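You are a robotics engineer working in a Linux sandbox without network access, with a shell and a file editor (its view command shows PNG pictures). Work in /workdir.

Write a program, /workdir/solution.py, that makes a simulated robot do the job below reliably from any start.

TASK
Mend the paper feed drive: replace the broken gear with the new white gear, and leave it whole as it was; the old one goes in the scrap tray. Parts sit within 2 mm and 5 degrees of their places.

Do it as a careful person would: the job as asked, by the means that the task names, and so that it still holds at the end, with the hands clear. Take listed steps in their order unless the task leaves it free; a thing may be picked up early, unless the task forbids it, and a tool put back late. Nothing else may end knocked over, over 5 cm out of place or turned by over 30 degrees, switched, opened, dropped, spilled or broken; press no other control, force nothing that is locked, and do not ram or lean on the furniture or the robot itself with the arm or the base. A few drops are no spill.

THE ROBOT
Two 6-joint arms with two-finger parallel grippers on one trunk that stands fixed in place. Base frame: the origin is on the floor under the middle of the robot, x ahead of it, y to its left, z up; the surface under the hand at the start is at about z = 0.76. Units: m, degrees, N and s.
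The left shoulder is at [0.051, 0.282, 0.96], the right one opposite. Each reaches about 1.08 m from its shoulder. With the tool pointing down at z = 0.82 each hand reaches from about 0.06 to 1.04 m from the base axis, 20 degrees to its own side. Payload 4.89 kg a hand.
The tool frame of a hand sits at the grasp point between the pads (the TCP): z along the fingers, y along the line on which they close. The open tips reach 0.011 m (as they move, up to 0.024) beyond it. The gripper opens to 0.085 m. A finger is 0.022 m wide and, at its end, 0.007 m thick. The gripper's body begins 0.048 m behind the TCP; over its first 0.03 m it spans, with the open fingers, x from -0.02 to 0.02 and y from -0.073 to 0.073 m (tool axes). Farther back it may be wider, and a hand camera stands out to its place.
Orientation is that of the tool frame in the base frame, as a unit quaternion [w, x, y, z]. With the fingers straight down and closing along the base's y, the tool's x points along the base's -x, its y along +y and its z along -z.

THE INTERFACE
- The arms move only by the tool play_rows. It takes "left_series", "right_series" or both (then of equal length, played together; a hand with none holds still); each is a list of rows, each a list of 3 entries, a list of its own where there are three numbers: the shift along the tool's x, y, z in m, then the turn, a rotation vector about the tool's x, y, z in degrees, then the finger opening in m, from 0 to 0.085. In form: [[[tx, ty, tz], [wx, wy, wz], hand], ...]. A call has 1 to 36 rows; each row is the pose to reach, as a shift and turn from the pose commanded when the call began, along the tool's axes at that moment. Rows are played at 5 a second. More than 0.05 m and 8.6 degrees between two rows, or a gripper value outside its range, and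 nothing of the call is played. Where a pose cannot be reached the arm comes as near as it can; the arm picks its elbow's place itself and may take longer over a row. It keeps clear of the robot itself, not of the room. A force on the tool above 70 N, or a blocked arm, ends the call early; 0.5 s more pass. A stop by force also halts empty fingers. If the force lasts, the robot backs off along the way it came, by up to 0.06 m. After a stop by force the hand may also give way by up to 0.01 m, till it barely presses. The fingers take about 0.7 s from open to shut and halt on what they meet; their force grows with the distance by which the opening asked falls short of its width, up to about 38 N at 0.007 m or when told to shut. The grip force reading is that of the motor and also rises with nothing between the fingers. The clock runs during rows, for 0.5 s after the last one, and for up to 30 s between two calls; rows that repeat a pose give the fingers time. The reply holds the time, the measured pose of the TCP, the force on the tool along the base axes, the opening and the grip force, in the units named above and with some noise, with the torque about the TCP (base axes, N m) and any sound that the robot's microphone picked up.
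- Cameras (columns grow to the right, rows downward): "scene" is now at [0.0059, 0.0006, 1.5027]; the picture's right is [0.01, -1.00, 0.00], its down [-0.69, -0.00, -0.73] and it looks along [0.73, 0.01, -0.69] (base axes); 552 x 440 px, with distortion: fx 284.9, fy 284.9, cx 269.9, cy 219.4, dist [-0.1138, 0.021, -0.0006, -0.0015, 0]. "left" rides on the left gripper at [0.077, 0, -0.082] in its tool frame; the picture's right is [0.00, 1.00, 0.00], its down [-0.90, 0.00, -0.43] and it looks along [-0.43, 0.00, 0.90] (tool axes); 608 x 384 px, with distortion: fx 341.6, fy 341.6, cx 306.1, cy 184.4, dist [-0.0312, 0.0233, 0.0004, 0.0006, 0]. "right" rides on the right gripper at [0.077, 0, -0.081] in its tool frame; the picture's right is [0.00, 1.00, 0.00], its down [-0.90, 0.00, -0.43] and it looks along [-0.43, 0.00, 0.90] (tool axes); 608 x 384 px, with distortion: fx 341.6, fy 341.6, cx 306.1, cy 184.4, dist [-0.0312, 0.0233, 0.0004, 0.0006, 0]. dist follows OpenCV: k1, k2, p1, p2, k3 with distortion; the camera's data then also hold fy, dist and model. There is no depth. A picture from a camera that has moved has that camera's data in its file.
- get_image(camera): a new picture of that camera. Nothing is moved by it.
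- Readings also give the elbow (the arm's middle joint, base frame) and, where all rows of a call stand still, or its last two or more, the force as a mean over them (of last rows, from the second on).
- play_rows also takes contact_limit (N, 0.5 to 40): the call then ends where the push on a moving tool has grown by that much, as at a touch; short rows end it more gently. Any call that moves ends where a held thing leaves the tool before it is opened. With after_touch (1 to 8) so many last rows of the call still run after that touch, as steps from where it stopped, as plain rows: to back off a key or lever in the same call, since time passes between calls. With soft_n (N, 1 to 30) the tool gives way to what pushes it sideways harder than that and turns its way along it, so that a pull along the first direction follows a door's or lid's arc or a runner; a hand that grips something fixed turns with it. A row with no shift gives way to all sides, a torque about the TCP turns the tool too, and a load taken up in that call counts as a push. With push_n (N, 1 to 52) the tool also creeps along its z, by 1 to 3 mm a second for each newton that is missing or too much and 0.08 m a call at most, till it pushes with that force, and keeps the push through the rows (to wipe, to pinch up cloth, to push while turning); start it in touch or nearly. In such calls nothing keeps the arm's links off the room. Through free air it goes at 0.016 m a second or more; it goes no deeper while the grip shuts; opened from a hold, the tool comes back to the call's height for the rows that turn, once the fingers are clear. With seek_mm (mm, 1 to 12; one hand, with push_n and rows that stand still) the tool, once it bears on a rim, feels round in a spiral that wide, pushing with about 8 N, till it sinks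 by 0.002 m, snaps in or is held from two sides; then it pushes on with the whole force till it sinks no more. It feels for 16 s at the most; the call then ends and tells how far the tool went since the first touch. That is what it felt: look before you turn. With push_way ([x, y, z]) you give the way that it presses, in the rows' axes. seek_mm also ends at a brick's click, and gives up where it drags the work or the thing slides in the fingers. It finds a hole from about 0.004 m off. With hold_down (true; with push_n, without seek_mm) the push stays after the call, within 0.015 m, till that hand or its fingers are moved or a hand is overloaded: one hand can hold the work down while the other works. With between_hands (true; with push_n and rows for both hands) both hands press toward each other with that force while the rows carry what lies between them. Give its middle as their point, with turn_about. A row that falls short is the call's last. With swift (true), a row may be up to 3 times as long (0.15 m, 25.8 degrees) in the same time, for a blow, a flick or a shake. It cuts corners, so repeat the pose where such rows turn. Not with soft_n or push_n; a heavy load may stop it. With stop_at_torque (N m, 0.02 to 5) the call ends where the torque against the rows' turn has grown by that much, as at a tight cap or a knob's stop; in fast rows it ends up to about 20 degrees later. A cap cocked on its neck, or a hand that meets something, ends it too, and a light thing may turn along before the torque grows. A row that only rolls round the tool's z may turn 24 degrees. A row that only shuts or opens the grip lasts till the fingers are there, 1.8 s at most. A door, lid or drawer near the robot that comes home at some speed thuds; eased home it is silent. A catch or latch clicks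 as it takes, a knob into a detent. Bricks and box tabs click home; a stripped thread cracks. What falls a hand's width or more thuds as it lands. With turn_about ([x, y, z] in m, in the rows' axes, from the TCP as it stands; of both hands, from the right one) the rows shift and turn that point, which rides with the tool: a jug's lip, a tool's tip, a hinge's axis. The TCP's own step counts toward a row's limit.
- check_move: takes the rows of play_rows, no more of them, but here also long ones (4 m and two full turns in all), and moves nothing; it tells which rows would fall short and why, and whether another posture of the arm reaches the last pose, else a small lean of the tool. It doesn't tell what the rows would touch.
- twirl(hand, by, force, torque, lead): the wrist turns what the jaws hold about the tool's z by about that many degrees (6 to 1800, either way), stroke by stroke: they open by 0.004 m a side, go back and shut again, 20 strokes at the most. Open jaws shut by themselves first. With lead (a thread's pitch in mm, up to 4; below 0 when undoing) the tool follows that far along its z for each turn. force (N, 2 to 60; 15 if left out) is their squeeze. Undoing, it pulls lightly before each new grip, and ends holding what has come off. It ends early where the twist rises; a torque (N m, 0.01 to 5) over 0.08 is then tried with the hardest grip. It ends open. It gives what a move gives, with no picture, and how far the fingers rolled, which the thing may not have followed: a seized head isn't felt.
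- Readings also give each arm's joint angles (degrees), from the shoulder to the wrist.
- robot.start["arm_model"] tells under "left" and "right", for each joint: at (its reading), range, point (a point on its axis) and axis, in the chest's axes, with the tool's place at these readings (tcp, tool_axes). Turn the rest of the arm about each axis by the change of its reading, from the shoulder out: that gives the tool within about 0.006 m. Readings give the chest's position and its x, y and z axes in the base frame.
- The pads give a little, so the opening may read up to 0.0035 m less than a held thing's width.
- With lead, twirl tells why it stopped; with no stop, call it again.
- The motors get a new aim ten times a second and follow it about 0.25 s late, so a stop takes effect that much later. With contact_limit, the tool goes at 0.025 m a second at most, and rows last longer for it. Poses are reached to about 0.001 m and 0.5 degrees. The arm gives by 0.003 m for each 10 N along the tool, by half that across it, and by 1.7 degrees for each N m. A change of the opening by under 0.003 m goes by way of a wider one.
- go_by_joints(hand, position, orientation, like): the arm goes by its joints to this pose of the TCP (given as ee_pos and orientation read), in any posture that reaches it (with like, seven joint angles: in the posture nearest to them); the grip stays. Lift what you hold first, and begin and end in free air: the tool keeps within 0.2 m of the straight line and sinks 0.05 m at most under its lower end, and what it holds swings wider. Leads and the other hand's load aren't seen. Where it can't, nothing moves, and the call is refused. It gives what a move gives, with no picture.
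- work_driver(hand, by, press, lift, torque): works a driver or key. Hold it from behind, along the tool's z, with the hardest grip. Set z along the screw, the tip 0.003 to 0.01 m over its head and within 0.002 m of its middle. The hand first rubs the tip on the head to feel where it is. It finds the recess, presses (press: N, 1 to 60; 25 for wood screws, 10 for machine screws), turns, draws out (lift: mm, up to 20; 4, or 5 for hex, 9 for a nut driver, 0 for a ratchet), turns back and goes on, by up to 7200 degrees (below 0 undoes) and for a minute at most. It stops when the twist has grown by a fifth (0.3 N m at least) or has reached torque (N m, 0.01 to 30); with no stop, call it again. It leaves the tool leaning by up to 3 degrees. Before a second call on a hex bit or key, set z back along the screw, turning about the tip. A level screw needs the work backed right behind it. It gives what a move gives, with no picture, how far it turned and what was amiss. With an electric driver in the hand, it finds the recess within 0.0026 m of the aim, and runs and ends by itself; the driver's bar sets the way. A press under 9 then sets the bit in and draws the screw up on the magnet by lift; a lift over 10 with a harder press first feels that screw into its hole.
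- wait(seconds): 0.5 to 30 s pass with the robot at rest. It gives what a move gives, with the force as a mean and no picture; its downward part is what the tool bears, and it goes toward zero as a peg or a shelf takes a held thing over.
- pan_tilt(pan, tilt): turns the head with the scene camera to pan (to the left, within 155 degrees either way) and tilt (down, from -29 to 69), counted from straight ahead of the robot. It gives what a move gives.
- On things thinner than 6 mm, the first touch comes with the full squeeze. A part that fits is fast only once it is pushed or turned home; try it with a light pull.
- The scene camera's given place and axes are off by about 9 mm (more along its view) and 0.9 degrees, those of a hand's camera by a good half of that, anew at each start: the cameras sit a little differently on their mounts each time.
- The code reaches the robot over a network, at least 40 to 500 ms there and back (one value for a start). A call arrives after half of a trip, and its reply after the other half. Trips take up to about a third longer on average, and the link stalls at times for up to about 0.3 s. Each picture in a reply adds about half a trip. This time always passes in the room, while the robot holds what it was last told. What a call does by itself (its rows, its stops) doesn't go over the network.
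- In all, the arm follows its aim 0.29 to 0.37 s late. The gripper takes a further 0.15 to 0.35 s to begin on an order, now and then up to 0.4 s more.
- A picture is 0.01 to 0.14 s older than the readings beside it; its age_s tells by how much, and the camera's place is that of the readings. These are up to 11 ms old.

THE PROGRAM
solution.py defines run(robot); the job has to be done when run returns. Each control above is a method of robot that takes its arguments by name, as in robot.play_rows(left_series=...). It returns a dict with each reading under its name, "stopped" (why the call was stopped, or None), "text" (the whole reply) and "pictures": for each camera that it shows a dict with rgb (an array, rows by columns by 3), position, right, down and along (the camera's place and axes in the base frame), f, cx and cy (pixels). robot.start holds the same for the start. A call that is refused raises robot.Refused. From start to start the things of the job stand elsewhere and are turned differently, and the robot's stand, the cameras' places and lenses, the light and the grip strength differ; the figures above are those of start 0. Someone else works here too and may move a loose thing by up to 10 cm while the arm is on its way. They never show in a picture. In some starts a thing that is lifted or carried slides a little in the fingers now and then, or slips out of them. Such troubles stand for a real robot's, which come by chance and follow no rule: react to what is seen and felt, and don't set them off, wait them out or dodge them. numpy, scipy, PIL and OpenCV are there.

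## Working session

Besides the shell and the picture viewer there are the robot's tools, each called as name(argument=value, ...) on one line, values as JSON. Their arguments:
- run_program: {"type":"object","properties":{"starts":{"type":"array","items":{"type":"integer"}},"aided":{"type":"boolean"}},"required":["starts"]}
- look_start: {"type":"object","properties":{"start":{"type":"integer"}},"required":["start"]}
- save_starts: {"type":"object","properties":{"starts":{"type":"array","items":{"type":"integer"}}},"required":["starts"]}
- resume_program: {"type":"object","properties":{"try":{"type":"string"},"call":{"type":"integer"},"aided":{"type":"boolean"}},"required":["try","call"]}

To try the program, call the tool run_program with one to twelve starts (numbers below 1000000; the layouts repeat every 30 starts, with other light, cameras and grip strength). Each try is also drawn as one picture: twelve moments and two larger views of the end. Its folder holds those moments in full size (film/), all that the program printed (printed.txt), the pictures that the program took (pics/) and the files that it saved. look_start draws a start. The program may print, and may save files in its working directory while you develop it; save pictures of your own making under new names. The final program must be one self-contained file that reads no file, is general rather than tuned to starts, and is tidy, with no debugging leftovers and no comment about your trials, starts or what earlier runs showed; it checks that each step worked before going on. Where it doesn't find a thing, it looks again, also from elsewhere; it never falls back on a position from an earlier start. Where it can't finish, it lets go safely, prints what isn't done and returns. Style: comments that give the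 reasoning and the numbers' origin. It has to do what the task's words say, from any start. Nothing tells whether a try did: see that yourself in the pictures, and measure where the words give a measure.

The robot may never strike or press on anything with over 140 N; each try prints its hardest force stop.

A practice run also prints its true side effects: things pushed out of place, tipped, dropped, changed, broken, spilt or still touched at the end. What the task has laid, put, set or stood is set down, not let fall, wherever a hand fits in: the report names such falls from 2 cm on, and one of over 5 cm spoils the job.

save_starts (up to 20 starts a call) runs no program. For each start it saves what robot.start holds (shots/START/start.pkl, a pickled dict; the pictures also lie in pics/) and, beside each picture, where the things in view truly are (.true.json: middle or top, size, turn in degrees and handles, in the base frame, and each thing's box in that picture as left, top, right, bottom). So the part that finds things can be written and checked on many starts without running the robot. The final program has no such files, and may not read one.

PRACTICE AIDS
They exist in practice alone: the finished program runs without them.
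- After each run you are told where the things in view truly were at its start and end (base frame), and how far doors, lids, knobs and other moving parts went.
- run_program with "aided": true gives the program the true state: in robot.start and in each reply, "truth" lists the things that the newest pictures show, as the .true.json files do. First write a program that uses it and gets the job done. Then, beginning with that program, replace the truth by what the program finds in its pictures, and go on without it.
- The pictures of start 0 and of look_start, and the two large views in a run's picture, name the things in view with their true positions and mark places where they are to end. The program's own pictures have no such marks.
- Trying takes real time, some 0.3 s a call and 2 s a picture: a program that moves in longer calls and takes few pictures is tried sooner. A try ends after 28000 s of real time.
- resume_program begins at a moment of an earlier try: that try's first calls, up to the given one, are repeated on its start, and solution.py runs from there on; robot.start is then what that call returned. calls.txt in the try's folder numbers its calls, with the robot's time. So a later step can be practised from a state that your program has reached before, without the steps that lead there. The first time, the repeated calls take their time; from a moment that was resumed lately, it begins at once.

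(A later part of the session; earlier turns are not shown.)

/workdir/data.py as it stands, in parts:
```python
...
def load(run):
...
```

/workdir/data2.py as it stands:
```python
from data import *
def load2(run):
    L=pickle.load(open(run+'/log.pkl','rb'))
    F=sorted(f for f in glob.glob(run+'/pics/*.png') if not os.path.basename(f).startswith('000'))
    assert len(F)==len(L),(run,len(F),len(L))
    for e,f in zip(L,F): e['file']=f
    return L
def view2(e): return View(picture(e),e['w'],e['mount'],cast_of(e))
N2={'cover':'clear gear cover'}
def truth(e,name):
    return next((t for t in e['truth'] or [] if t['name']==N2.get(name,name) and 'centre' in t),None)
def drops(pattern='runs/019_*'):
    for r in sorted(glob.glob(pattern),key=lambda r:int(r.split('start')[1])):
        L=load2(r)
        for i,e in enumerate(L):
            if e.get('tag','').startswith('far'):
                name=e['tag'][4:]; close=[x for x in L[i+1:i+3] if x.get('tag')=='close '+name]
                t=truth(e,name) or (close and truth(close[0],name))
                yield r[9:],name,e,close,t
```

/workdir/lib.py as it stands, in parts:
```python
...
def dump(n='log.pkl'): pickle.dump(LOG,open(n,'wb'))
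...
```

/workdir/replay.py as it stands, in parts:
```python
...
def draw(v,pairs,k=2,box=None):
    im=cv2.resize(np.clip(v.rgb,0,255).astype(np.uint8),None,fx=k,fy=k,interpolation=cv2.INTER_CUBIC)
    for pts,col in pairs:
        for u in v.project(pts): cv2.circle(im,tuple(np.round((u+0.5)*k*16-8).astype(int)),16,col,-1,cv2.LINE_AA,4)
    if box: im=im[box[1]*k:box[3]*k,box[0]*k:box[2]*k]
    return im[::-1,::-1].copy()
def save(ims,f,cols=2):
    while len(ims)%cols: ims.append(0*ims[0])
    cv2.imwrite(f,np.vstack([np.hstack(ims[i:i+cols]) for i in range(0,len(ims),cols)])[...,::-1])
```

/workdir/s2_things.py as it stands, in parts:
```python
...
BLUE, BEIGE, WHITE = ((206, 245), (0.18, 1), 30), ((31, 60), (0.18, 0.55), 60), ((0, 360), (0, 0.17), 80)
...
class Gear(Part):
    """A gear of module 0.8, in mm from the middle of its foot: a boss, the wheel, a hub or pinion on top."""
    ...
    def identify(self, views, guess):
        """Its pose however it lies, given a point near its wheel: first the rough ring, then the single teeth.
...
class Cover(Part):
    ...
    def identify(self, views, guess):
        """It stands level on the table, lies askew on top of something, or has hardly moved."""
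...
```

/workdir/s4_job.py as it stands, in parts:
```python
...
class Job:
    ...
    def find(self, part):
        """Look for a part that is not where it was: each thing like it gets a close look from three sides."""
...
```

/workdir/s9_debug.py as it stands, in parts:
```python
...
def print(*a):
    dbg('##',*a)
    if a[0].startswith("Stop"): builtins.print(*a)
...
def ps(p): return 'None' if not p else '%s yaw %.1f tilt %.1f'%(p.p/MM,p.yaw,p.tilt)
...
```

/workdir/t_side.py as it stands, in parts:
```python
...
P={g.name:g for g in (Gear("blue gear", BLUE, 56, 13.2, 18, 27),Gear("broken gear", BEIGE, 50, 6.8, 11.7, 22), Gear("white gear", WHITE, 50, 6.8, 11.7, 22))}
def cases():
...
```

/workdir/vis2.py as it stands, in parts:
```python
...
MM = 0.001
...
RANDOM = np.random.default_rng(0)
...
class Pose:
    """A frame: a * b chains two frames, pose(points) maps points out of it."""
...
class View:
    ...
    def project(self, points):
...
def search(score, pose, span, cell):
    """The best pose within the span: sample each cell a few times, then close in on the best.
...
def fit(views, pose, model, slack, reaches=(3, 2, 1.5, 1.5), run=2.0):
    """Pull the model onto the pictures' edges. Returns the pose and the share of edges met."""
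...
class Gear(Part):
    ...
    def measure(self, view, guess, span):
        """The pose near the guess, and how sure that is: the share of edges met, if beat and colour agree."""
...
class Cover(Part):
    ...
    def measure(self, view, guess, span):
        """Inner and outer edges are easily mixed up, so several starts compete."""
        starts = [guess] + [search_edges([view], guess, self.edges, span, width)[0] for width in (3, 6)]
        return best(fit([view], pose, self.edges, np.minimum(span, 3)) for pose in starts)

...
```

```bash
cd /workdir && grep -n "" runs/039_start150/debug.txt | sed -n '25,63p' | cut -c1-260; ls runs/039_start150; cat runs/039_start150/printed.txt
```

```text
25:PLAN cover right h90 Stand lean-0 roll-0 rho0 [-0.0 -0.0 25.5] w54/67 0.1s
26:    25 r travel take t52 10 [791.2  19.6 871.1] h90 e [ 0.4 -0.6 -0.4] F [ 0.1 -1.4 -0.7] w67.3
27:  pic 12 standing cover [790.5  20.0 802.0] yaw -0.3 tilt 0.0 share 0.65 step [-0.3 -0.2  0.0  0.0 -0.0 -0.2] err [0.5 0.0 0.0] true tilt 0 yaw 0.0 0.4s
28:    27 r take bring t55 11 [789.6  21.7 827.2] h90 e [-0.9  1.7 -0.3] F [-0.2 -0.1  1.0] w67.3
29:    28 r align take t56 2 [791.2  20.5 828.1] h90 e [0.7 0.5 0.6] F [-0.2 -0.3 -0.3] w67.3
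30:    29 r spread take t59 3 [790.0  20.7 828.6] h90 e [-0.5  0.7  1.1] F [-3.9 -1.0  2.2] w54.4
31:    30 r take bring t60 5 [791.7  19.1 838.9] h90 e [ 1.2 -0.9 -0.6] F [-0.1 -0.4 -0.6] w54.4 heard: pop
32:    31 r take bring t62 6 [791.1  18.2 871.6] h90 e [ 0.6 -1.8  0.1] F [ 0.4  0.3 -0.4] w54.4
33:    32 r travel put t65 11 [671.6  21.6 828.2] h90 e [ 0.8  0.4 -2.4] F [ 0.4 -0.1 -0.3] w54.4
34:  pic 13 held cover [672.1  21.2 802.0] yaw -0.1 tilt 0.4 share 0.89 step [ 0.5  0.3  0.4 -0.3 -0.3  0.3] err [ 1.0  0.3 -0.0] true tilt 0 yaw 0.0 0.3s
35:    34 r lower put t69 13 [672.5  20.7 791.5] h90 e [ 1.9 -0.3  0.1] F [-0.9  0.4 -0.2] w54.4
36:    35 r lower put t71 14 [671.9  19.8 786.5] h90 e [ 1.3 -1.2 14.1] F [-0.1  0.5  0.3] w54.4 stopped in row 6 (right hand): the force on the tool changed by as muc
37:    36 r spread let_go t72 3 [671.9  19.8 786.5] h90 e [0.0 0.0 0.0] F [-0.3  0.5  0.2] w67.1
38:    37 r let_go put t75 8 [670.0  20.1 829.6] h90 e [-1.8  0.3 -0.9] F [ 1.4  0.3 -1.4] w67.1
39:  pic 14 placed cover [672.5  19.0 759.8] yaw -0.3 tilt 0.3 share 0.80 step [ 0.3 -0.3 -0.3  0.0 -0.0 -0.0] err [ 0.4  0.0 -0.2] true tilt 0 yaw 0.0 0.4s
40:## Done: take the cover off.
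41:PLAN blue gear right h90 Goal lean-0 roll-0 rho0 [-0.0 -0.0 23.2] w44/57 0.3s
42:    39 r travel take t78 8 [790.4  -9.9 869.7] h90 e [-0.3  2.4 -0.5] F [-0.4  0.6  0.1] w57.3
43:  pic 15 standing blue gear [790.7 -11.9 803.0] yaw -0.2 tilt 0.0 share 0.89 step [0.0 0.4 0.0 0.0 0.0 0.0] err [0.7 0.1 0.5] true tilt 0 yaw 0.0 0.2s
44:    41 r take bring t81 11 [790.6 -11.0 824.5] h90 e [-0.1  0.9 -1.7] F [-0.7 -0.1 -1.7] w57.3
45:    42 r align take t82 2 [790.4 -11.0 825.7] h90 e [-0.3  0.9 -0.5] F [-0.2 -0.4 -0.6] w57.3
46:    43 r spread take t84 3 [790.2 -11.0 826.1] h90 e [-0.5  0.9 -0.1] F [ 0.7 -0.7  0.8] w44.0
47:    44 r take bring t86 5 [790.1 -11.1 838.3] h90 e [-0.6  0.8  0.1] F [ 0.0 -0.2 -0.8] w44.0
48:    45 r take bring t88 6 [790.2 -11.2 869.8] h90 e [-0.5  0.7 -0.4] F [-0.3  0.2 -0.7] w43.0
49:    46 r travel put t92 19 [645.3 244.7 832.8] h94 e [-0.5 -0.4 -0.3] F [-0.4 -0.2 -0.1] w43.0
50:  pic 16 held blue gear [646.1 243.9 817.1] yaw 4.1 tilt 0.1 share 0.88 step [ 0.7 -0.0  7.4 -0.3  0.1  0.0] err [1.1 0.9 0.6] true tilt 0 yaw 15.0 0.4s
51:  pic 16 refine peg board [696.7 220.0 766.0] yaw 108.8 tilt 0.0 [-1.5 -1.9  0.0  0.0  0.0 -0.4] err [1.7 0.0] true tilt 0 yaw 19.0
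52:    48 r lower put t97 13 [647.4 244.8 797.1] h94 e [-0.1  0.2  0.4] F [-0.1  0.2 -0.1] w43.0
53:    49 r lower put t99 14 [647.6 245.0 788.2] h94 e [ 0.1  0.4 10.5] F [0.2 1.1 0.6] w43.0 stopped in row 11 (right hand): the force on the tool changed by as mu
54:    50 r lower put t117 3 [647.7 244.5 788.3] h93 e [ 0.1 -0.5  0.1] F [1.1 5.6 6.8] w43.0 the right tool went since the first touch: [0.0003, -0.0003, 0.0001]
55:    51 r lower put t118 5 [647.7 244.1 788.3] h93 e [ 0.0 -0.4  9.6] F [-0.5  1.5  1.1] w43.0 stopped in row 4 (right hand): the force on the tool changed by as muc
56:  pic 17 held blue gear [648.8 243.0 772.6] yaw 3.5 tilt 3.0 share 0.62 step [ 0.4 -0.3  0.0  1.0  2.6 -0.0] err [ 1.5 -0.2  1.1] true tilt 1 yaw 15.0 0.4s
57:    53 r put bring t121 9 [647.6 242.4 825.4] h94 e [-0.1 -1.7 -0.3] F [ 0.3  0.0 -0.5] w43.0
58:## Going on from a fresh look: the blue gear did not go home.
59:## Stopping, because there is nowhere to set the blue gear down. Not done: take the blue gear off, scrap the broken gear, fit the white gear, refit the blue gear, refit the cover, check the scrap tray.
60:    54 r withdraw run t126 22 [647.4 242.7 788.3] h94 e [-0.3 -1.4 24.4] F [1.2 0.1 1.0] w43.0 stopped in row 16 (right hand): the force on the tool changed by as mu
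61:    55 r spread let_go t127 3 [648.3 241.4 788.2] h94 e [ 0.9 -1.3 -0.1] F [ 0.1 -0.7 -0.1] w56.9
62:    56 r let_go withdraw t130 8 [648.0 241.3 832.5] h94 e [ 0.6 -1.2  0.2] F [-0.9 -0.6  0.2] w56.9
63:    57 r travel park t135 24 [ 497.8 -500.1 1080.0] h-0 e [-2.2 -0.1  0.0] F [ 0.8  0.2 -0.5] w84.7
calls.txt
debug.txt
film
film.png
log.pkl
pics
printed.txt
solution.py
Stopping, because there is nowhere to set the blue gear down. Not done: take the blue gear off, scrap the broken gear, fit the white gear, refit the blue gear, refit the cover, check the scrap tray.
```

```bash
cd /workdir && grep -n -E "PLAN|pic|##" runs/039_start152/debug.txt | sed -n '8,120p' | cut -c1-220; cat t_side.py
```

```text
41:  pic 14 standing blue gear [840.6 -61.9 803.0] yaw -0.1 tilt 0.0 share 0.85 step [-0.2  0.5  0.0  0.0 -0.0 -0.0] err [0.6 0.1 0.5] true tilt 0 yaw 0.0 0.2s
47:  pic 15 held blue gear [725.1 262.6 812.2] yaw -3.9 tilt 0.4 share 0.70 step [ 0.6 -0.9  2.1 -0.2 -0.5 -0.0] err [ 1.1 -0.3  1.7] true tilt 0 yaw -4.0 0.3s
48:  pic 15 refine peg board [770.5 230.5 766.0] yaw -168.5 tilt 0.0 [-0.0  2.1  0.0  0.0  0.0  0.3] err [ 1.5 -0.5] true tilt 0 yaw 12.0
53:  pic 16 placed blue gear [726.4 260.7 766.5] yaw -4.0 tilt 0.2 share 0.86 step [ 0.6  0.4 -0.4  0.3  0.0  0.0] err [0.4 0.6 1.0] true tilt 0 yaw -4.0 0.3s
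54:## Done: take the blue gear off.
55:PLAN broken gear right h90 Goal lean-0 roll-0 rho0 [-0.0 -0.0 23.9] w39/52 0.2s
57:  pic 17 standing broken gear [840.8 -33.9 803.0] yaw -0.1 tilt 0.0 share 0.83 step [-0.1 -0.2 -0.0  0.0  0.0 -0.0] err [ 0.8  0.1 -0.0] true tilt 0 yaw 0.0 0.2s
64:  pic 18 held broken gear [ 787.6 -324.7  810.8] yaw -4.6 tilt 1.0 share 0.79 step [ 1.1 -0.5  1.4 -0.6 -0.6 -0.0] err [ 0.5 -0.5  1.8] true tilt 1 yaw -4.0 0.5s
65:  pic 18 refine scrap tray [ 787.0 -324.1  764.0] yaw 160.5 tilt 0.0 [0.0 0.0 0.0 0.0 0.0 0.0] err [ 1.0 -0.1] true tilt 0 yaw -19.0
70:  pic 19 placed broken gear [ 786.0 -323.7  763.7] yaw -4.6 tilt 0.4 share 0.90 step [ 0.1  0.7 -1.3 -0.1  0.2 -0.0] err [ 1.1  0.3 -0.3] true tilt 0 yaw -4.0 0.2s
71:## Done: scrap the broken gear.
72:PLAN white gear right h86 Goal lean5 roll0 rho5 [ 0.4  1.4 26.2] w39/52 0.2s
74:  pic 20 standing white gear [741.0 185.6 766.0] yaw -168.5 tilt 0.0 share 0.94 step [-0.2  0.0  0.0  0.0  0.0  0.0] err [ 1.0 -0.4 -0.0] true tilt 0 yaw 11.0 0.2s
79:## Going on from a fresh look: the white gear slipped out of the fingers.
83:  pic 21 glimpses white gear [[751.0, 44.0, 795.0], [843.0, 48.0, 795.0], [819.0, 16.0, 795.0]] [0.75, 0.047, 0.772] 0.1s
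87:  pic 24 identify white gear [748.9  53.7 781.7] yaw 2.1 tilt 143.3 share 0.91 step [  58.4  -50.7   21.7  -20.9 -166.1  -55.6] err [0.4 0.3 0.8] true tilt 143 yaw 87.0 1.3s
88:PLAN white gear none 0.2s
89:PLAN white gear right h92 Stand lean9 roll-8 rho-135 [ 0.0 13.1 -3.9] w39/52 1.4s
91:  pic 25 standing white gear [748.9  53.7 781.7] yaw 2.1 tilt 143.3 share 1.00 step [0.0 0.0 0.0 0.0 0.0 0.0] err [0.4 0.3 0.8] true tilt 143 yaw 87.0 0.0s
98:  pic 26 held white gear [ 691.0 -154.0  818.0] yaw 178.9 tilt 72.8 share 0.42 step [-0.6 -3.4  3.9  8.1 -0.9  0.1] err [ 1.2  5.6 -2.8] true tilt 64 yaw -85.0 0.4s
103:  pic 27 placed white gear [ 693.5 -160.8  770.5] yaw -179.8 tilt 63.9 share 0.00 step [-2.8 -2.0 -4.5 -0.8  0.6 -0.0] err [ 2.4 15.1  4.4] true tilt 0 yaw -88.0 0.2s
107:  pic 28 glimpses white gear [[679.0, -160.0, 795.0], [595.0, -240.0, 795.0]] [0.691, -0.166, 0.771] 0.1s
111:  pic 31 identify white gear [ 691.7 -166.7  780.1] yaw -0.0 tilt 179.6 share 0.71 step [  -1.0    9.2   -5.8    0.3 -151.6   96.7] err [ 0.6 -0.6 -1.9] true tilt 0 yaw -88.0 1.1s
112:PLAN white gear none 0.2s
113:PLAN white gear right h-60 Stand lean40 roll0 rho-140 [ -6.0 -10.3  -5.0] w39/52 1.1s
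115:  pic 32 standing white gear [ 691.7 -166.7  780.1] yaw -0.0 tilt 179.6 share 1.00 step [0.0 0.0 0.0 0.0 0.0 0.0] err [ 0.6 -0.6 -1.9] true tilt 0 yaw -88.0 0.0s
122:  pic 33 held white gear [ 691.8 -157.3  824.3] yaw 12.9 tilt 70.0 share 0.45 step [-0.6 -2.1  2.2 -0.9 -1.8  0.0] err [0.4 4.0 2.1] true tilt 110 yaw -78.0 0.4s
127:  pic 34 placed white gear [ 694.6 -164.7  771.1] yaw 11.6 tilt 69.6 share 0.00 step [ 4.0 -1.1 -7.0  0.2 -0.5 -0.0] err [ 0.5 21.6  2.9] true tilt 143 yaw -60.0 0.2s
131:  pic 35 glimpses white gear [[688.0, -173.0, 795.0], [596.0, -245.0, 795.0]] [0.694, -0.176, 0.772] 0.1s
135:  pic 38 identify white gear [ 695.7 -183.4  782.5] yaw 1.7 tilt 143.6 share 0.89 step [ -3.5 -16.4 -20.6 -72.9  15.5 -19.5] err [ 0.5 -1.0  1.6] true tilt 143 yaw -60.0 1.4s
136:PLAN white gear none 0.1s
137:PLAN white gear right h-76 Stand lean29 roll2 rho-115 [ -3.4 -12.8   3.1] w39/52 1.8s
139:  pic 39 standing white gear [ 695.7 -183.4  782.5] yaw 1.7 tilt 143.6 share 1.00 step [0.0 0.0 0.0 0.0 0.0 0.0] err [ 0.5 -1.0  1.6] true tilt 143 yaw -60.0 0.0s
145:  pic 40 held white gear [ 690.9 -163.3  817.9] yaw 9.4 tilt 45.8 share 0.52 step [-1.3 -7.5 -1.5 -0.5  1.6  0.0] err [ 1.2 -7.4  3.6] true tilt 45 yaw 253.0 0.4s
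150:  pic 41 placed white gear [ 689.0 -158.9  768.6] yaw 11.7 tilt 44.2 share 0.00 step [-1.3  3.3 -5.9  0.9 -2.0 -0.0] err [-1.3  1.7  5.5] true tilt 0 yaw 249.0 0.2s
154:  pic 42 glimpses white gear [[680.0, -155.0, 795.0]] [0.69, -0.153, 0.771] 0.1s
158:  pic 45 identify white gear [ 690.6 -152.1  761.5] yaw 0.0 tilt 0.1 share 0.92 step [  2.8  12.5  -6.0  45.3  -6.4 -13.9] err [0.5 0.9 1.5] true tilt 0 yaw 249.0 1.3s
159:PLAN white gear right h90 Goal lean0 roll-0 rho0 [-0.0 -0.0 26.3] w39/52 0.2s
162:  pic 46 standing white gear [ 691.6 -153.3  760.9] yaw 0.0 tilt 0.6 share 0.98 step [ 1.0 -1.2 -0.5 -0.6  0.1 -0.0] err [ 1.6 -0.2  0.9] true tilt 0 yaw 249.0 0.2s
167:## Going on from a fresh look: the white gear slipped out of the fingers.
171:  pic 47 glimpses white gear [[731.0, -129.0, 795.0], [779.0, -85.0, 795.0], [803.0, -105.0, 795.0]] [0.738, -0.137, 0.771] 0.1s
175:  pic 50 identify white gear [ 738.2 -137.4  761.2] yaw -0.0 tilt 0.3 share 0.93 step [-43.1 -54.0   0.9   0.1   0.1  -0.2] err [ 0.3 -0.3  1.2] true tilt 0 yaw -89.0 1.3s
176:PLAN white gear right h90 Goal lean-0 roll0 rho0 [-0.0 -0.0 23.9] w39/52 0.2s
178:  pic 51 standing white gear [ 738.9 -136.9  760.8] yaw -0.0 tilt 0.4 share 0.97 step [ 0.6  0.5 -0.4 -0.3 -0.2  0.0] err [0.9 0.2 0.8] true tilt 0 yaw -89.0 0.3s
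184:  pic 52 held white gear [843.1 -35.1 845.9] yaw -0.2 tilt 4.4 share 0.81 step [ 2.0 -0.6  1.1 -0.3 -4.6 -0.0] err [ 1.3 -1.1  1.9] true tilt 5 yaw -89.0 0.4s
192:  pic 53 placed white gear [840.7 -32.9 802.9] yaw -0.2 tilt 0.2 share 0.91 step [-0.8  1.3 -1.8  0.0  0.5  0.0] err [ 0.7  0.0 -0.1] true tilt 0 yaw -89.0 0.2s
193:## Done: fit the white gear.
194:PLAN blue gear right h87 Goal lean20 roll0 rho20 [-0.0 -3.9 26.3] w44/57 0.6s
196:  pic 54 standing blue gear [726.8 260.9 766.0] yaw -3.1 tilt 0.0 share 0.85 step [-2.2 -2.1  0.0  0.0  0.0 -0.0] err [0.8 0.9 0.5] true tilt 0 yaw -4.0 0.2s
202:  pic 55 held blue gear [841.8 -62.4 847.0] yaw -0.1 tilt 1.1 share 0.72 step [ 0.3 -0.5  1.0  0.3  1.0 -0.0] err [1.1 0.6 0.5] true tilt 1 yaw -1.0 0.4s
209:  pic 56 placed blue gear [841.0 -62.0 802.9] yaw -0.2 tilt 0.2 share 0.82 step [ 0.6 -0.0 -0.6 -0.1  0.1 -0.0] err [1.0 1.1 0.4] true tilt 0 yaw -1.0 0.2s
210:## Done: refit the blue gear.
211:PLAN cover right h90 Goal lean0 roll0 rho0 [-0.0 -0.0 25.5] w54/67 0.1s
213:  pic 57 standing cover [720.8 -30.7 760.0] yaw 0.5 tilt 0.0 share 0.88 step [-0.8 -1.1  0.0  0.0  0.0  0.4] err [ 0.8  0.3 -0.0] true tilt 0 yaw 0.0 0.4s
218:## Going on from a fresh look: the cover slipped out of the fingers.
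222:  pic 58 glimpses cover [[727.0, -29.0, 760.0], [800.0, -28.0, 760.0]] [0.727, -0.029, 0.778] 1.3s
226:  pic 61 identify cover [727.0 -28.9 760.3] yaw 0.4 tilt 0.4 share 0.78 step [-73.2  -1.5   0.2  -0.4   0.3   0.6] err [0.1 0.2 0.3] true tilt 0 yaw 0.0 17.5s
230:PLAN cover right h90 Goal lean-0 roll0 rho0 [-0.0 -0.0 25.5] w54/67 0.1s
232:  pic 62 standing cover [727.7 -29.1 760.3] yaw 0.4 tilt 0.4 share 0.86 step [ 0.7 -0.2  0.0  0.0  0.0 -0.0] err [ 0.8 -0.0  0.3] true tilt 0 yaw 0.0 0.4s
238:  pic 63 held cover [841.5 -29.0 845.1] yaw -0.3 tilt 0.3 share 0.81 step [ 0.7  0.5 -0.0  0.4 -0.2 -0.1] err [ 0.5 -0.0  0.1] true tilt 0 yaw 0.0 0.4s
244:## Done: refit the cover.
247:## Done: check the scrap tray.
from data2 import *
import time
P={g.name:g for g in (Gear("blue gear", BLUE, 56, 13.2, 18, 27),Gear("broken gear", BEIGE, 50, 6.8, 11.7, 22), Gear("white gear", WHITE, 50, 6.8, 11.7, 22))}
def cases():
    for r,name,e,close,t in drops():
        if close and t and name!='cover': yield r,name,close,truth(close[0],name) or t
    for r in sorted(glob.glob('runs/02[456789]_*')):
        L=load2(r); seen=set()
        for i,e in enumerate(L):
            if 'find' in e['by'] and e['after'] and 'look_around' not in e['by']:
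                name=list(e['after'])[0]; t=truth(e,name)
                if name=='cover' or not t: continue
                close=[x for x in L[i-2:i+1] if 'find' in x['by'] and 'look_around' not in x['by']]
                key=tuple(np.round(t['centre'],2))
                if key in seen or np.linalg.norm((np.array(e['pic']['position'])-t['centre'])[:2])>0.2 or e['after'][name][2]<0.5: continue
                seen.add(key); yield r[5:],name,close,t
if __name__=='__main__':
  for r,name,close,t in cases():
    V=[view2(x) for x in close]; g=P[name]; c=np.array(t['centre'])
    out=[]
    for k in range(3):
        p,share=g.identify(V,Pose(np.r_[c[:2]+RANDOM.normal(0,.006,2),0.795]))
        out.append('%3.0f %.2f %.1f%s'%(p.tilt,share,np.linalg.norm(p((0,0,g.height/2*MM))-c)/MM,' BAD' if abs(p.tilt-t['tilt'])>8 else ''))
    print(r.ljust(12),name[:5],len(V),'tilt %3d'%t['tilt'],out,flush=True)
```

```bash
cd /workdir && python3 - <<'E'
import glob,re,numpy as np
for f in sorted(glob.glob('runs/*/debug.txt')):
    for l in open(f):
        m=re.search(r'pic (\d+) held (\w+ ?\w*) \[.*share ([\d.]+) step \[(.*?)\]',l)
        if m:
            s=np.array(m.group(4).split(),float)
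            if (np.abs(s[:3]).max()>3.5 or np.abs(s[3:]).max()>6) and float(m.group(3))>0.5: print(f[5:-10],m.group(1),m.group(2),m.group(3),s, l[l.find('err'):].strip())
E
```

```text
018_start0 24 cover 0.78 [-0.3  0.4 -4.8  0.1  0.2 -0. ] err [-0.7 -0.2 -0.5] true tilt 0 yaw 0.0 0.4s
022_start37 21 white gear 0.88 [ 0.9  0.2 -4.   1.  -3.   0. ] err [ 0.5 -1.5  0.7] true tilt 4 yaw -12.0 0.4s
022_start37 27 cover 0.86 [-0.1 -0.  -6.4  0.   1.3 -0.4] err [ 0.1 -1.1  0.6] true tilt 1 yaw 0.0 0.4s
022_start39 28 cover 0.63 [-1.3  0.1 -4.6  0.9 -0.5  0.1] err [-1.6 -2.0 -4.4] true tilt 0 yaw 0.0 0.3s
022_start39 31 cover 0.57 [-0.6 -0.6 -5.5  0.6  1.2 -0.2] err [ -1.8  -2.2 -11.8] true tilt 1 yaw 0.0 0.4s
022_start39 44 cover 0.54 [-0.8 -0.5 -3.9 -0.3 -0.8  0.2] err [ -3.2  -3.0 -20.1] true tilt 2 yaw -1.0 0.3s
022_start42 12 cover 0.86 [-0.1 -0.5 -8.8  0.9  0.   0.1] err [-0.5  0.2  0.7] true tilt 1 yaw 0.0 0.4s
022_start43 24 white gear 0.85 [-0.   0.2  6.7  0.1  0.4 -0. ] err [ 0.1 -1.0  1.6] true tilt 0 yaw -33.0 0.4s
025_start70 34 blue gear 0.59 [-1.1 -3.7 -1.1  0.3  2.  -0. ] err [0.7 2.2 3.4] true tilt 70 yaw 74.0 0.4s
026_start90 37 blue gear 0.71 [-0.2  0.5  6.5  1.2 -3.4 -0. ] err [ 0.5 -0.4 -0.0] true tilt 128 yaw 255.0 0.4s
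026_start90 48 blue gear 0.59 [ 0.2  4.  -1.  -0.9 -0.7 -0. ] err [1.1 2.0 2.8] true tilt 69 yaw 270.0 0.4s
029_start96 12 cover 0.93 [ 0.1 -0.1 -3.6  0.1 -0.4 -0.1] err [-0.1 -1.2  0.1] true tilt 1 yaw 0.0 0.4s
029_start96 40 blue gear 0.85 [  2.3   1.9 -10.   -0.4  -2.7   0. ] err [ 0.4 -1.0  0.3] true tilt 3 yaw -4.0 0.4s
031_start122 21 white gear 0.58 [ 0.7 -0.2  4.9 -1.1  3.3  0. ] err [-0.9 -1.3  0.4] true tilt 0 yaw 12.0 0.3s
031_start132 27 cover 0.81 [ 0.4  0.1 -5.6 -0.6 -0.1  0.1] err [-0.0 -0.8  0.8] true tilt 0 yaw 0.0 0.3s
032_start133 24 broken gear 0.55 [-0.5  1.   1.2  9.7 -1.7  0.1] err [-0.8  0.5 -2.7] true tilt 179 yaw 14.0 0.4s
032_start141 37 blue gear 0.64 [-3.8 -0.1 -2.  -1.6  0.4 -0. ] err [0.7 2.3 2.7] true tilt 71 yaw 82.0 0.4s
037_start141 17 cover 0.60 [-0.5 -0.4  3.8 -0.3  0.5 -0.1] err [-0.1  0.3  1.1] true tilt 91 yaw 24.0 0.3s
038_start143 19 blue gear 0.90 [-0.  -2.2  3.7  0.5 -0.2  0. ] err [-0.0 -0.7  0.6] true tilt 1 yaw -19.0 0.4s
038_start143 29 white gear 0.85 [-0.3  0.4  6.   0.5  0.1 -0. ] err [-0.0 -0.8  1.0] true tilt 1 yaw -11.0 0.3s
038_start143 36 cover 0.78 [ 0.5 -0.4 -5.6 -0.4 -0.8  0.1] err [-0.2 -0.8  1.2] true tilt 0 yaw 0.0 0.3s
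039_start150 16 blue gear 0.88 [ 0.7 -0.   7.4 -0.3  0.1  0. ] err [1.1 0.9 0.6] true tilt 0 yaw 15.0 0.4s
039_start152 12 cover 0.82 [  1.   -0.5 -14.4  -0.7  -0.3  -0.1] err [1.1 0.4 0.5] true tilt 1 yaw 0.0 0.4s
039_start152 40 white gear 0.52 [-1.3 -7.5 -1.5 -0.5  1.6  0. ] err [ 1.2 -7.4  3.6] true tilt 45 yaw 253.0 0.4s
```

```bash
cd /workdir && cat data2.py && cat > t_side2.py <<'E'
from data2 import *
L=load2('runs/039_start152')
close=L[28:31]; V=[view2(x) for x in close]
g=Gear("white gear", WHITE, 50, 6.8, 11.7, 22)
t=truth(close[0],'white gear'); c=np.array(t['centre']); print(t)
ims=[]
for v in V:
    u=v.project(c).astype(int); ims.append(draw(v,[],5,(u[0]-60,u[1]-60,u[0]+60,u[1]+60)))
save(ims,'pics/z1.png',3)
for k in range(10):
    p,share=g.identify(V,Pose([.679,-.160,.795])); print(ps(p),share)
E
python3 t_side2.py
```

```text
from data import *
def load2(run):
    L=pickle.load(open(run+'/log.pkl','rb'))
    F=sorted(f for f in glob.glob(run+'/pics/*.png') if not os.path.basename(f).startswith('000'))
    assert len(F)==len(L),(run,len(F),len(L))
    for e,f in zip(L,F): e['file']=f
    return L
def view2(e): return View(picture(e),e['w'],e['mount'],cast_of(e))
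N2={'cover':'clear gear cover'}
def truth(e,name):
    return next((t for t in e['truth'] or [] if t['name']==N2.get(name,name) and 'centre' in t),None)
def drops(pattern='runs/019_*'):
    for r in sorted(glob.glob(pattern),key=lambda r:int(r.split('start')[1])):
        L=load2(r)
        for i,e in enumerate(L):
            if e.get('tag','').startswith('far'):
                name=e['tag'][4:]; close=[x for x in L[i+1:i+3] if x.get('tag')=='close '+name]
                t=truth(e,name) or (close and truth(close[0],name))
                yield r[9:],name,e,close,t
{'name': 'white gear', 'centre': [0.691, -0.166, 0.771], 'size': [0.039, 0.039, 0.022], 'yaw': -178.0, 'tilt': 0, 'foot_top_z': [0.76, 0.782]}Traceback (most recent call last):
  File "/workdir/t_side2.py", line 9, in <module>
    save(ims,'pics/z1.png',3)
    ^^^^
NameError: name 'save' is not defined. Did you mean: 'solve'?
```

View /workdir/pics/z1.png

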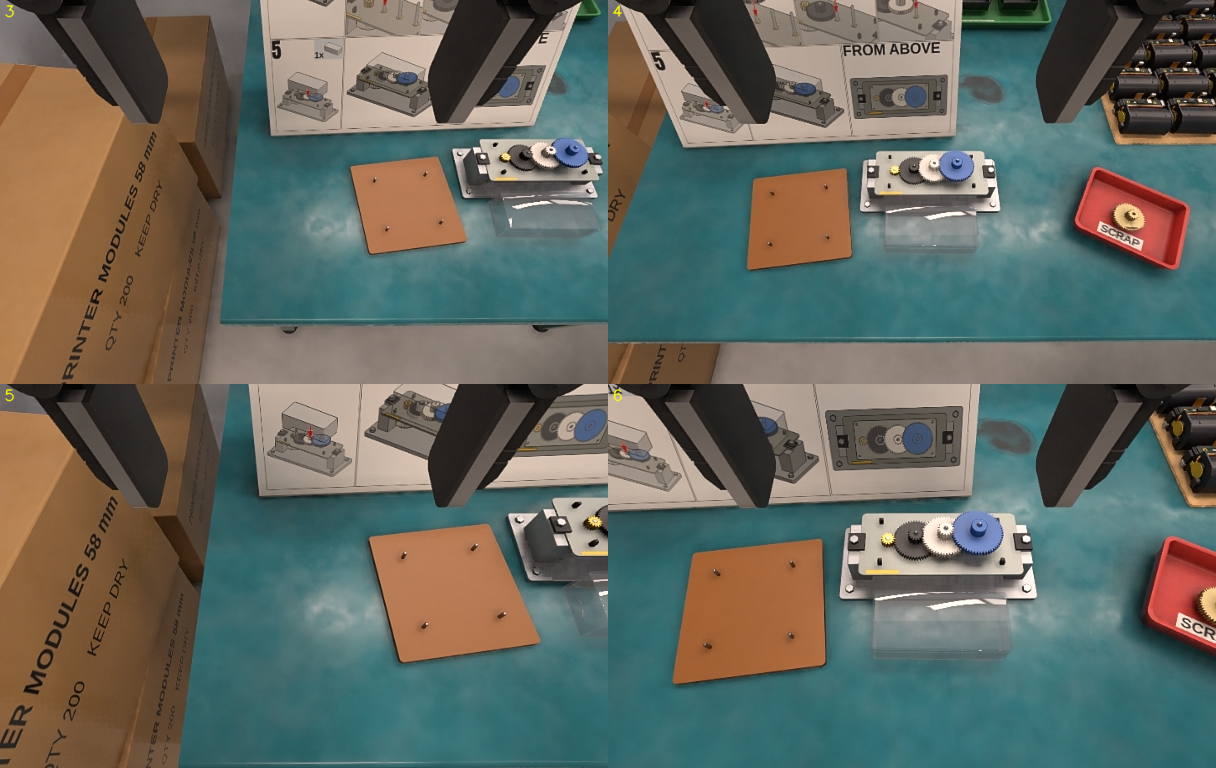

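```bash
cd /workdir && cat data.py | head -30; sed -i '1a from replay import save,draw' t_side2.py && python3 t_side2.py
```

```text
import glob,pickle,cv2,numpy as np,os
from vis2 import *
np.set_printoptions(suppress=True,linewidth=220,precision=2)
NAMES=dict(cover='clear gear cover',blue='blue gear',old='broken gear',new='white gear',board='gear peg board',tray='scrap tray',black='black gear')
RUNS=sorted(glob.glob('runs/01[134]_start*'),key=lambda r:int(r.split('start')[1]))
def load(run):
    L=pickle.load(open(run+'/log.pkl','rb'))
    F=sorted(f for f in glob.glob(run+'/pics/*.png') if not os.path.basename(f).startswith('000'))
    assert len(F)==len(L),(run,len(F),len(L))
    T={}
    for e,f in zip(L,F):
        e['file']=f
        for t in e['truth'] or []:
            if 'centre' in t: T[t['name']]=t
        e['T']={k:T[n] for k,n in NAMES.items() if n in T}
        e['seen']=[k for k,n in NAMES.items() if any(t['name']==n for t in e['truth'] or [])]
    for k in NAMES:
        first=next((e['T'][k] for e in L if k in e['T']),None)
        for e in L: e['T'].setdefault(k,first)
    return L
import functools
@functools.lru_cache(None)
def _cast(f): return colour_cast(cv2.imread(f)[...,::-1])
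def cast_of(e): return _cast(os.path.dirname(e['file'])+'/000_%s.png'%e['side'])
def picture(e): return dict(e['pic'],rgb=cv2.imread(e['file'])[...,::-1].copy())
def tpose(e,k):
    t=e['T'][k]; return flat(t['centre'][0]*1000,t['centre'][1]*1000,t['foot_top_z'][0]*1000,t['yaw']+90)
def tdrive(L):
    c=L[1]['T']['cover']['centre']; return flat(round(c[0],2)*1000,round(c[1],2)*1000,802)
def sheet(ims,name,cols=3,scale=1):
{'name': 'white gear', 'centre': [0.691, -0.166, 0.771], 'size': [0.039, 0.039, 0.022], 'yaw': -178.0, 'tilt': 0, 'foot_top_z': [0.76, 0.782]}Traceback (most recent call last):
  File "/workdir/t_side2.py", line 12, in <module>
    p,share=g.identify(V,Pose([.679,-.160,.795])); print(ps(p),share)
                                                         ^^
NameError: name 'ps' is not defined. Did you mean: 'os'?
```

View /workdir/pics/z1.png

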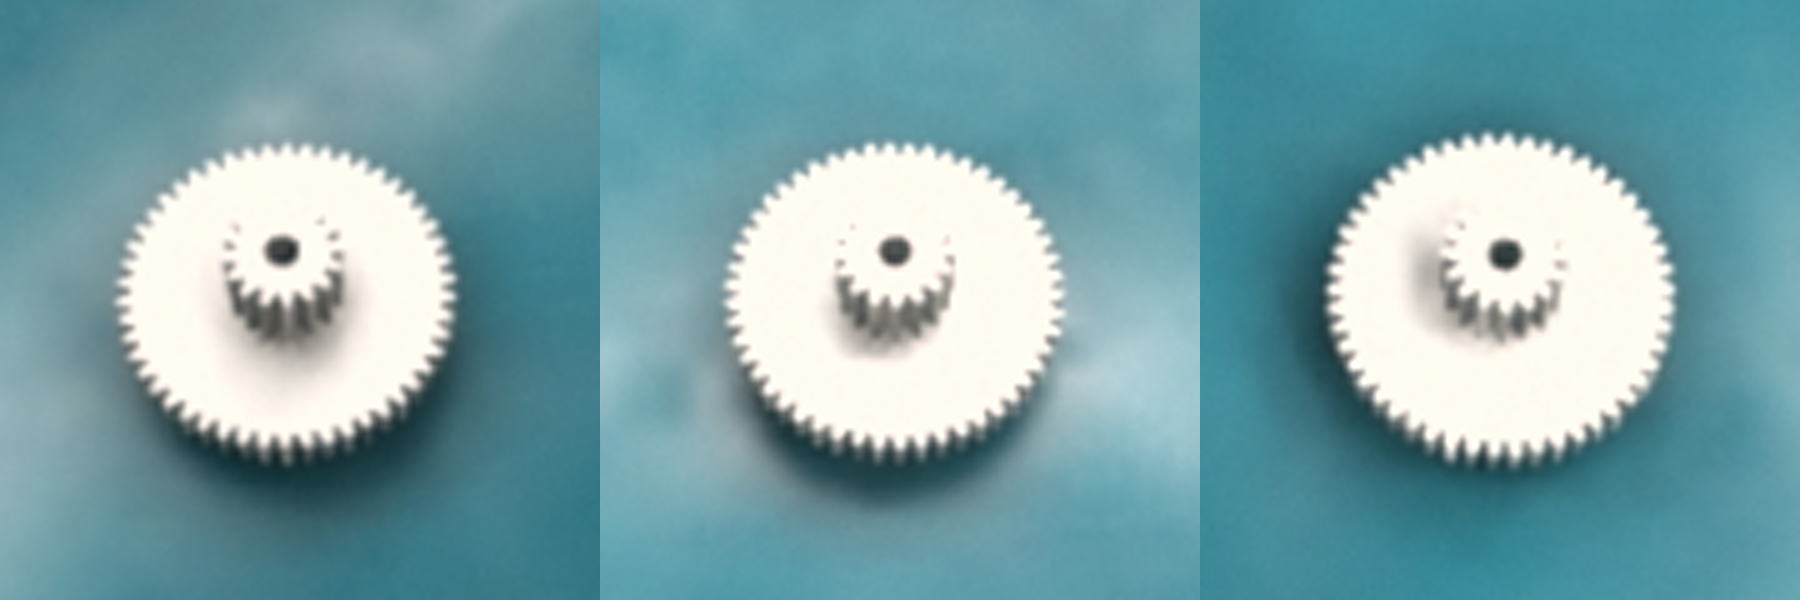

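```bash
cd /workdir && cat > t_side2.py <<'E'
from data2 import *
from replay import ps
import vis2
L=load2('runs/039_start152')
close=L[28:31]; V=[view2(x) for x in close]
g=Gear("white gear", WHITE, 50, 6.8, 11.7, 22)
t=truth(close[0],'white gear'); c=np.array(t['centre']); print(t)
ob=vis2.best
def b(f):
    f=list(f)
    if len(f)==4 and len(f[0])==3: print('    ',['%.0f sh %.2f bore %.2f z%.1f'%(w[0][0].tilt,w[0][1],w[1]-w[0][1]/2,w[2].p[2]/MM) for w in f])
    return ob(f)
vis2.best=b
for k in range(8):
    p,share=g.identify(V,Pose([.679,-.160,.795])); print(ps(p),share)
E
python3 t_side2.py
```

```text
{'name': 'white gear', 'centre': [0.691, -0.166, 0.771], 'size': [0.039, 0.039, 0.022], 'yaw': -178.0, 'tilt': 0, 'foot_top_z': [0.76, 0.782]}
     ['0 sh 0.87 bore 0.50 z773.4', '180 sh 0.71 bore 0.69 z773.1', '0 sh 0.86 bore 0.49 z773.3', '180 sh 0.71 bore 0.74 z773.4']
     ['0 sh 0.87 bore 0.50 z773.4', '180 sh 0.71 bore 0.69 z773.1', '0 sh 0.86 bore 0.49 z773.3', '180 sh 0.71 bore 0.74 z773.4']
[ 691.7 -166.7  780.2] yaw 0.0 tilt 179.6 0.7137096774193549
     ['0 sh 0.88 bore 0.47 z773.6', '180 sh 0.70 bore 0.99 z774.2', '0 sh 0.87 bore 0.58 z773.0', '180 sh 0.72 bore 0.89 z773.7']
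     ['0 sh 0.88 bore 0.47 z773.6', '180 sh 0.70 bore 0.99 z774.2', '0 sh 0.87 bore 0.58 z773.0', '180 sh 0.72 bore 0.89 z773.7']
[ 691.5 -167.0  781.0] yaw -0.0 tilt 179.7 0.6975806451612904
     ['0 sh 0.87 bore 0.43 z774.0', '180 sh 0.72 bore 0.90 z773.9', '0 sh 0.88 bore 0.75 z772.8', '180 sh 0.71 bore 0.69 z773.1']
     ['0 sh 0.87 bore 0.43 z774.0', '180 sh 0.72 bore 0.90 z773.9', '0 sh 0.88 bore 0.75 z772.8', '180 sh 0.71 bore 0.69 z773.1']
[ 691.5 -166.9  780.7] yaw -0.0 tilt 179.8 0.717741935483871
     ['0 sh 0.88 bore 0.47 z773.7', '180 sh 0.71 bore 0.72 z773.3', '0 sh 0.87 bore 0.72 z772.9', '180 sh 0.69 bore 0.62 z772.8']
     ['0 sh 0.88 bore 0.47 z773.7', '180 sh 0.71 bore 0.72 z773.3', '0 sh 0.87 bore 0.72 z772.9', '180 sh 0.69 bore 0.62 z772.8']
[ 691.7 -166.5  761.2] yaw -0.0 tilt 0.1 0.8669354838709677
     ['0 sh 0.88 bore 0.49 z773.6', '180 sh 0.72 bore 0.82 z773.5', '0 sh 0.87 bore 0.67 z772.9', '180 sh 0.71 bore 0.78 z773.4']
     ['0 sh 0.88 bore 0.49 z773.6', '180 sh 0.72 bore 0.82 z773.5', '0 sh 0.87 bore 0.67 z772.9', '180 sh 0.71 bore 0.78 z773.4']
[ 691.6 -166.7  780.3] yaw 0.0 tilt 179.7 0.717741935483871
     ['0 sh 0.87 bore 0.49 z773.7', '179 sh 0.71 bore 0.74 z773.3', '0 sh 0.87 bore 0.49 z773.5', '180 sh 0.71 bore 0.86 z773.7']
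     ['0 sh 0.87 bore 0.49 z773.7', '179 sh 0.71 bore 0.74 z773.3', '0 sh 0.87 bore 0.49 z773.5', '180 sh 0.71 bore 0.86 z773.7']
[ 691.6 -166.8  780.5] yaw 0.0 tilt 179.7 0.7096774193548387
     ['0 sh 0.87 bore 0.79 z772.6', '180 sh 0.69 bore 0.97 z774.2', '0 sh 0.86 bore 0.72 z772.8', '180 sh 0.70 bore 0.68 z773.1']
     ['0 sh 0.87 bore 0.79 z772.6', '180 sh 0.69 bore 0.97 z774.2', '0 sh 0.86 bore 0.72 z772.8', '180 sh 0.70 bore 0.68 z773.1']
[ 691.5 -167.0  781.0] yaw 0.0 tilt 179.7 0.6895161290322581
     ['0 sh 0.88 bore 0.49 z773.6', '180 sh 0.71 bore 0.93 z774.0', '0 sh 0.87 bore 0.44 z773.9', '180 sh 0.69 bore 0.90 z773.9']
     ['0 sh 0.88 bore 0.49 z773.6', '180 sh 0.71 bore 0.93 z774.0', '0 sh 0.87 bore 0.44 z773.9', '180 sh 0.69 bore 0.90 z773.9']
[ 691.5 -166.9  780.8] yaw -0.0 tilt 179.7 0.7056451612903226
```

```bash
cd /workdir && sed -i "s#runs/02\[456789\]_\*')#runs/02[456789]_*')+glob.glob('runs/03[0-9]_*')#" t_side.py && sed -i "s#        L=load2(r); seen=set()#        try: L=load2(r); seen=set()\n        except Exception: continue#" t_side.py && cat > t_side3.py <<'E'
from t_side import *
import vis2,sys
ob=vis2.best; got=[]
def b(f):
    f=list(f)
    if len(f)==4 and len(f[0])==3: got[:]=f
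    return ob(f)
vis2.best=b
rows=[]
for r,name,close,t in cases():
    V=[view2(x) for x in close]; g=P[name]; c=np.array(t['centre'])
    for k in range(2):
        p,share=g.identify(V,Pose(np.r_[c[:2]+RANDOM.normal(0,.006,2),0.795]))
        W=[]
        for (pose,sh),sc,_ in list(got):
            C=np.mean([fit([v],pose,g.edges,(1.5,1.5,1.5,2,2,1),(2,1.5,1.5,1),0.5)[1] for v in V])
            D=np.mean([g.measure(v,pose,(2,2,3,4,4,0))[1] for v in V])
            W.append((abs(pose.tilt-t['tilt']),sh,sc-sh/2,C,D))
        W=np.array(W); rows.append((r,name,t['tilt'],len(V),W))
pickle.dump(rows,open('side3.pkl','wb'))
E
time python3 t_side3.py && cat > t_side4.py <<'E'
import pickle,numpy as np
np.set_printoptions(suppress=True,precision=2,linewidth=200)
rows=pickle.load(open('side3.pkl','rb')); print(len(rows))
for label,w in dict(A=(.5,1,0,0),B=(1,0,0,0),C=(0,0,1,0),D=(0,0,0,1),BC=(1,0,1,0),BD=(1,0,0,1),A2=(2,1,0,0),A3=(3,1,0,0),A5=(5,1,0,0),C2=(1,.5,2,0)).items():
    m=[]
    for r,name,tilt,n,W in rows:
        s=W[:,1:]@w/sum(w); ok=W[:,0]<10
        if ok.any() and (~ok).any(): m.append((s[ok].max()-s[~ok].max(),r,name[:4],tilt,n))
    m.sort(); v=np.array([x[0] for x in m])
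    print(label,len(m),'wrong',(v<=0).sum(),'median %.2f'%np.median(v),[('%.2f'%x[0],)+x[1:] for x in m[:5]])
print([(r,name,t,W[:,0].round()) for r,name,t,n,W in rows if not (W[:,0]<10).any()])
E
python3 t_side4.py
```

```text
Still running in the background as job /tmp/bash_jobs.1000/f3e1c07631e8 (pid 11516).
```

```bash
cd /workdir && cat edit.py && cp s4_job.py old/s4_039.py && cp s2_things.py old/s2_039.py && cat s9_drop.py s9_move.py
```

```text
def sub(f,*pairs):
    s=open(f).read()
    for a,b in pairs:
        assert s.count(a)==1,(f,a,s.count(a))
        s=s.replace(a,b)
    open(f,'w').write(s)
def between_marks(f,a,b,new):
    s=open(f).read(); i=s.index(a); j=s.index(b,i) if b else len(s)
    open(f,'w').write(s[:i]+new+s[j:])

# simulated slips: the fingers open for a moment on the way
DROP=dict(rng=None,done=set(),step=0)
CHANCE=[0.0,0.4,0.3,0.4,0.4,0.5,0]
_travel=Job.travel; _bring=Job.bring
def bring(self,part,goal,**k):
    if DROP['rng'] is None: DROP['rng']=np.random.default_rng(int(abs(self.board.pose.p[0])*1e7))
    DROP['armed']=DROP['rng'].random()<CHANCE[DROP['step']]
    _bring(self,part,goal,**k); DROP['step']+=1
def travel(self,goal,opening=85):
    arm=self.arm
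    if arm.load and DROP['armed']:
        DROP['armed']=False; rng=DROP['rng']; part=arm.load
        way=between([arm.aim,goal],10); _travel(self,way[int(rng.uniform(*WHERE)*(len(way)-1))])
        arm.load=None; arm.opening=85; d=unit((goal.p-arm.aim.p)*(1,1,0))
        arm.move(Pose(arm.aim.p+d*0.03*rng.uniform(0,1)+UP*0.035,arm.aim.R),step=5,rest=2)
        part.lost=True; part.pose=part.pose.at_height_of(Pose(TABLE_Z*UP)); arm.look(); dbg('## DROP',part.name,ps(part.pose),{k:v for k,v in TRUTH[NAMES[part.name]].items() if k in('centre','tilt','yaw')})
        raise Setback('dropped')
    _travel(self,goal,opening)
WHERE=(0,1)
Job.travel=travel; Job.bring=bring

# simulated moves: the beliefs about board and tray are put off, the snap goes unheard
_survey=Job.survey
def survey(self):
    _survey(self); rng=np.random.default_rng(int(abs(self.board.pose.p[0])*1e7))
    for s in (self.board,self.tray):
        a=rng.uniform(0,6.28); d=rng.uniform(25,90); new=Pose(s.pose.p+np.array([np.cos(a),np.sin(a),0])*d*MM,s.pose.R@turn(UP,rng.uniform(-15,15)))
        if s is self.board: self.white.pose=new*s.pose.inv()*self.white.pose
        s.pose=new; dbg('## MOVED',s.name,ps(new))
Job.survey=survey
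_playx=Arm.play
def playx(self,*a,**k):
    r=_playx(self,*a,**k); self.heard=''; return r
Arm.play=playx
wrap_method(Job,'holds_fast',lambda s,r,t:dbg('## holds_fast',r))
```

```bash
cd /workdir && cat /tmp/bash_jobs.1000/f3e1c07631e8/stdout /tmp/bash_jobs.1000/f3e1c07631e8/stderr
```

```text
218
A 218 wrong 6 median 0.42 [('-0.10', '026_start90', 'blue', 37, 3), ('-0.07', '026_start90', 'blue', 37, 3), ('-0.06', '026_start95', 'brok', 180, 3), ('-0.06', '039_start152', 'whit', 0, 3), ('-0.04', '039_start152', 'whit', 0, 3)]
B 218 wrong 8 median 0.14 [('-0.10', '026_start90', 'blue', 37, 3), ('-0.08', 'start2', 'blue', 37, 2), ('-0.07', 'start2', 'blue', 37, 2), ('-0.06', '026_start90', 'blue', 37, 3), ('-0.02', 'start8', 'blue', 180, 2)]
C 218 wrong 5 median 0.15 [('-0.06', '038_start143', 'blue', 0, 3), ('-0.02', '026_start90', 'blue', 180, 3), ('-0.02', '025_start73', 'blue', 0, 3), ('-0.00', '026_start92', 'blue', 21, 3), ('-0.00', 'start2', 'blue', 37, 2)]
D 218 wrong 2 median 0.14 [('-0.07', 'start5', 'brok', 53, 2), ('-0.00', '024_start65', 'brok', 42, 3), ('0.02', 'start2', 'blue', 37, 2), ('0.02', 'start2', 'blue', 37, 2), ('0.03', '039_start152', 'whit', 143, 3)]
BC 218 wrong 2 median 0.14 [('-0.04', 'start2', 'blue', 37, 2), ('-0.01', 'start2', 'blue', 37, 2), ('0.02', '038_start143', 'blue', 0, 3), ('0.03', '026_start92', 'blue', 21, 3), ('0.03', 'start8', 'blue', 180, 2)]
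BD 218 wrong 4 median 0.14 [('-0.02', 'start2', 'blue', 37, 2), ('-0.02', 'start2', 'blue', 37, 2), ('-0.00', '026_start90', 'blue', 37, 3), ('-0.00', '026_start90', 'blue', 37, 3), ('0.02', 'start8', 'blue', 180, 2)]
A2 218 wrong 3 median 0.28 [('-0.08', '026_start90', 'blue', 37, 3), ('-0.07', '026_start90', 'blue', 37, 3), ('-0.00', '026_start95', 'brok', 180, 3), ('0.01', 'start3', 'whit', 141, 2), ('0.03', 'start3', 'whit', 141, 2)]
A3 218 wrong 2 median 0.25 [('-0.08', '026_start90', 'blue', 37, 3), ('-0.07', '026_start90', 'blue', 37, 3), ('0.00', 'start2', 'blue', 37, 2), ('0.01', 'start3', 'whit', 141, 2), ('0.01', '026_start95', 'brok', 180, 3)]
A5 218 wrong 4 median 0.21 [('-0.09', '026_start90', 'blue', 37, 3), ('-0.07', '026_start90', 'blue', 37, 3), ('-0.03', 'start2', 'blue', 37, 2), ('-0.01', 'start2', 'blue', 37, 2), ('0.00', 'start3', 'whit', 141, 2)]
C2 218 wrong 0 median 0.20 [('0.01', '026_start90', 'blue', 180, 3), ('0.01', 'start2', 'blue', 37, 2), ('0.04', '038_start143', 'blue', 0, 3), ('0.05', 'start2', 'blue', 37, 2), ('0.06', '039_start152', 'whit', 143, 3)]
[]

real	14m59.631s
user	12m9.555s
sys	1m37.504s
```

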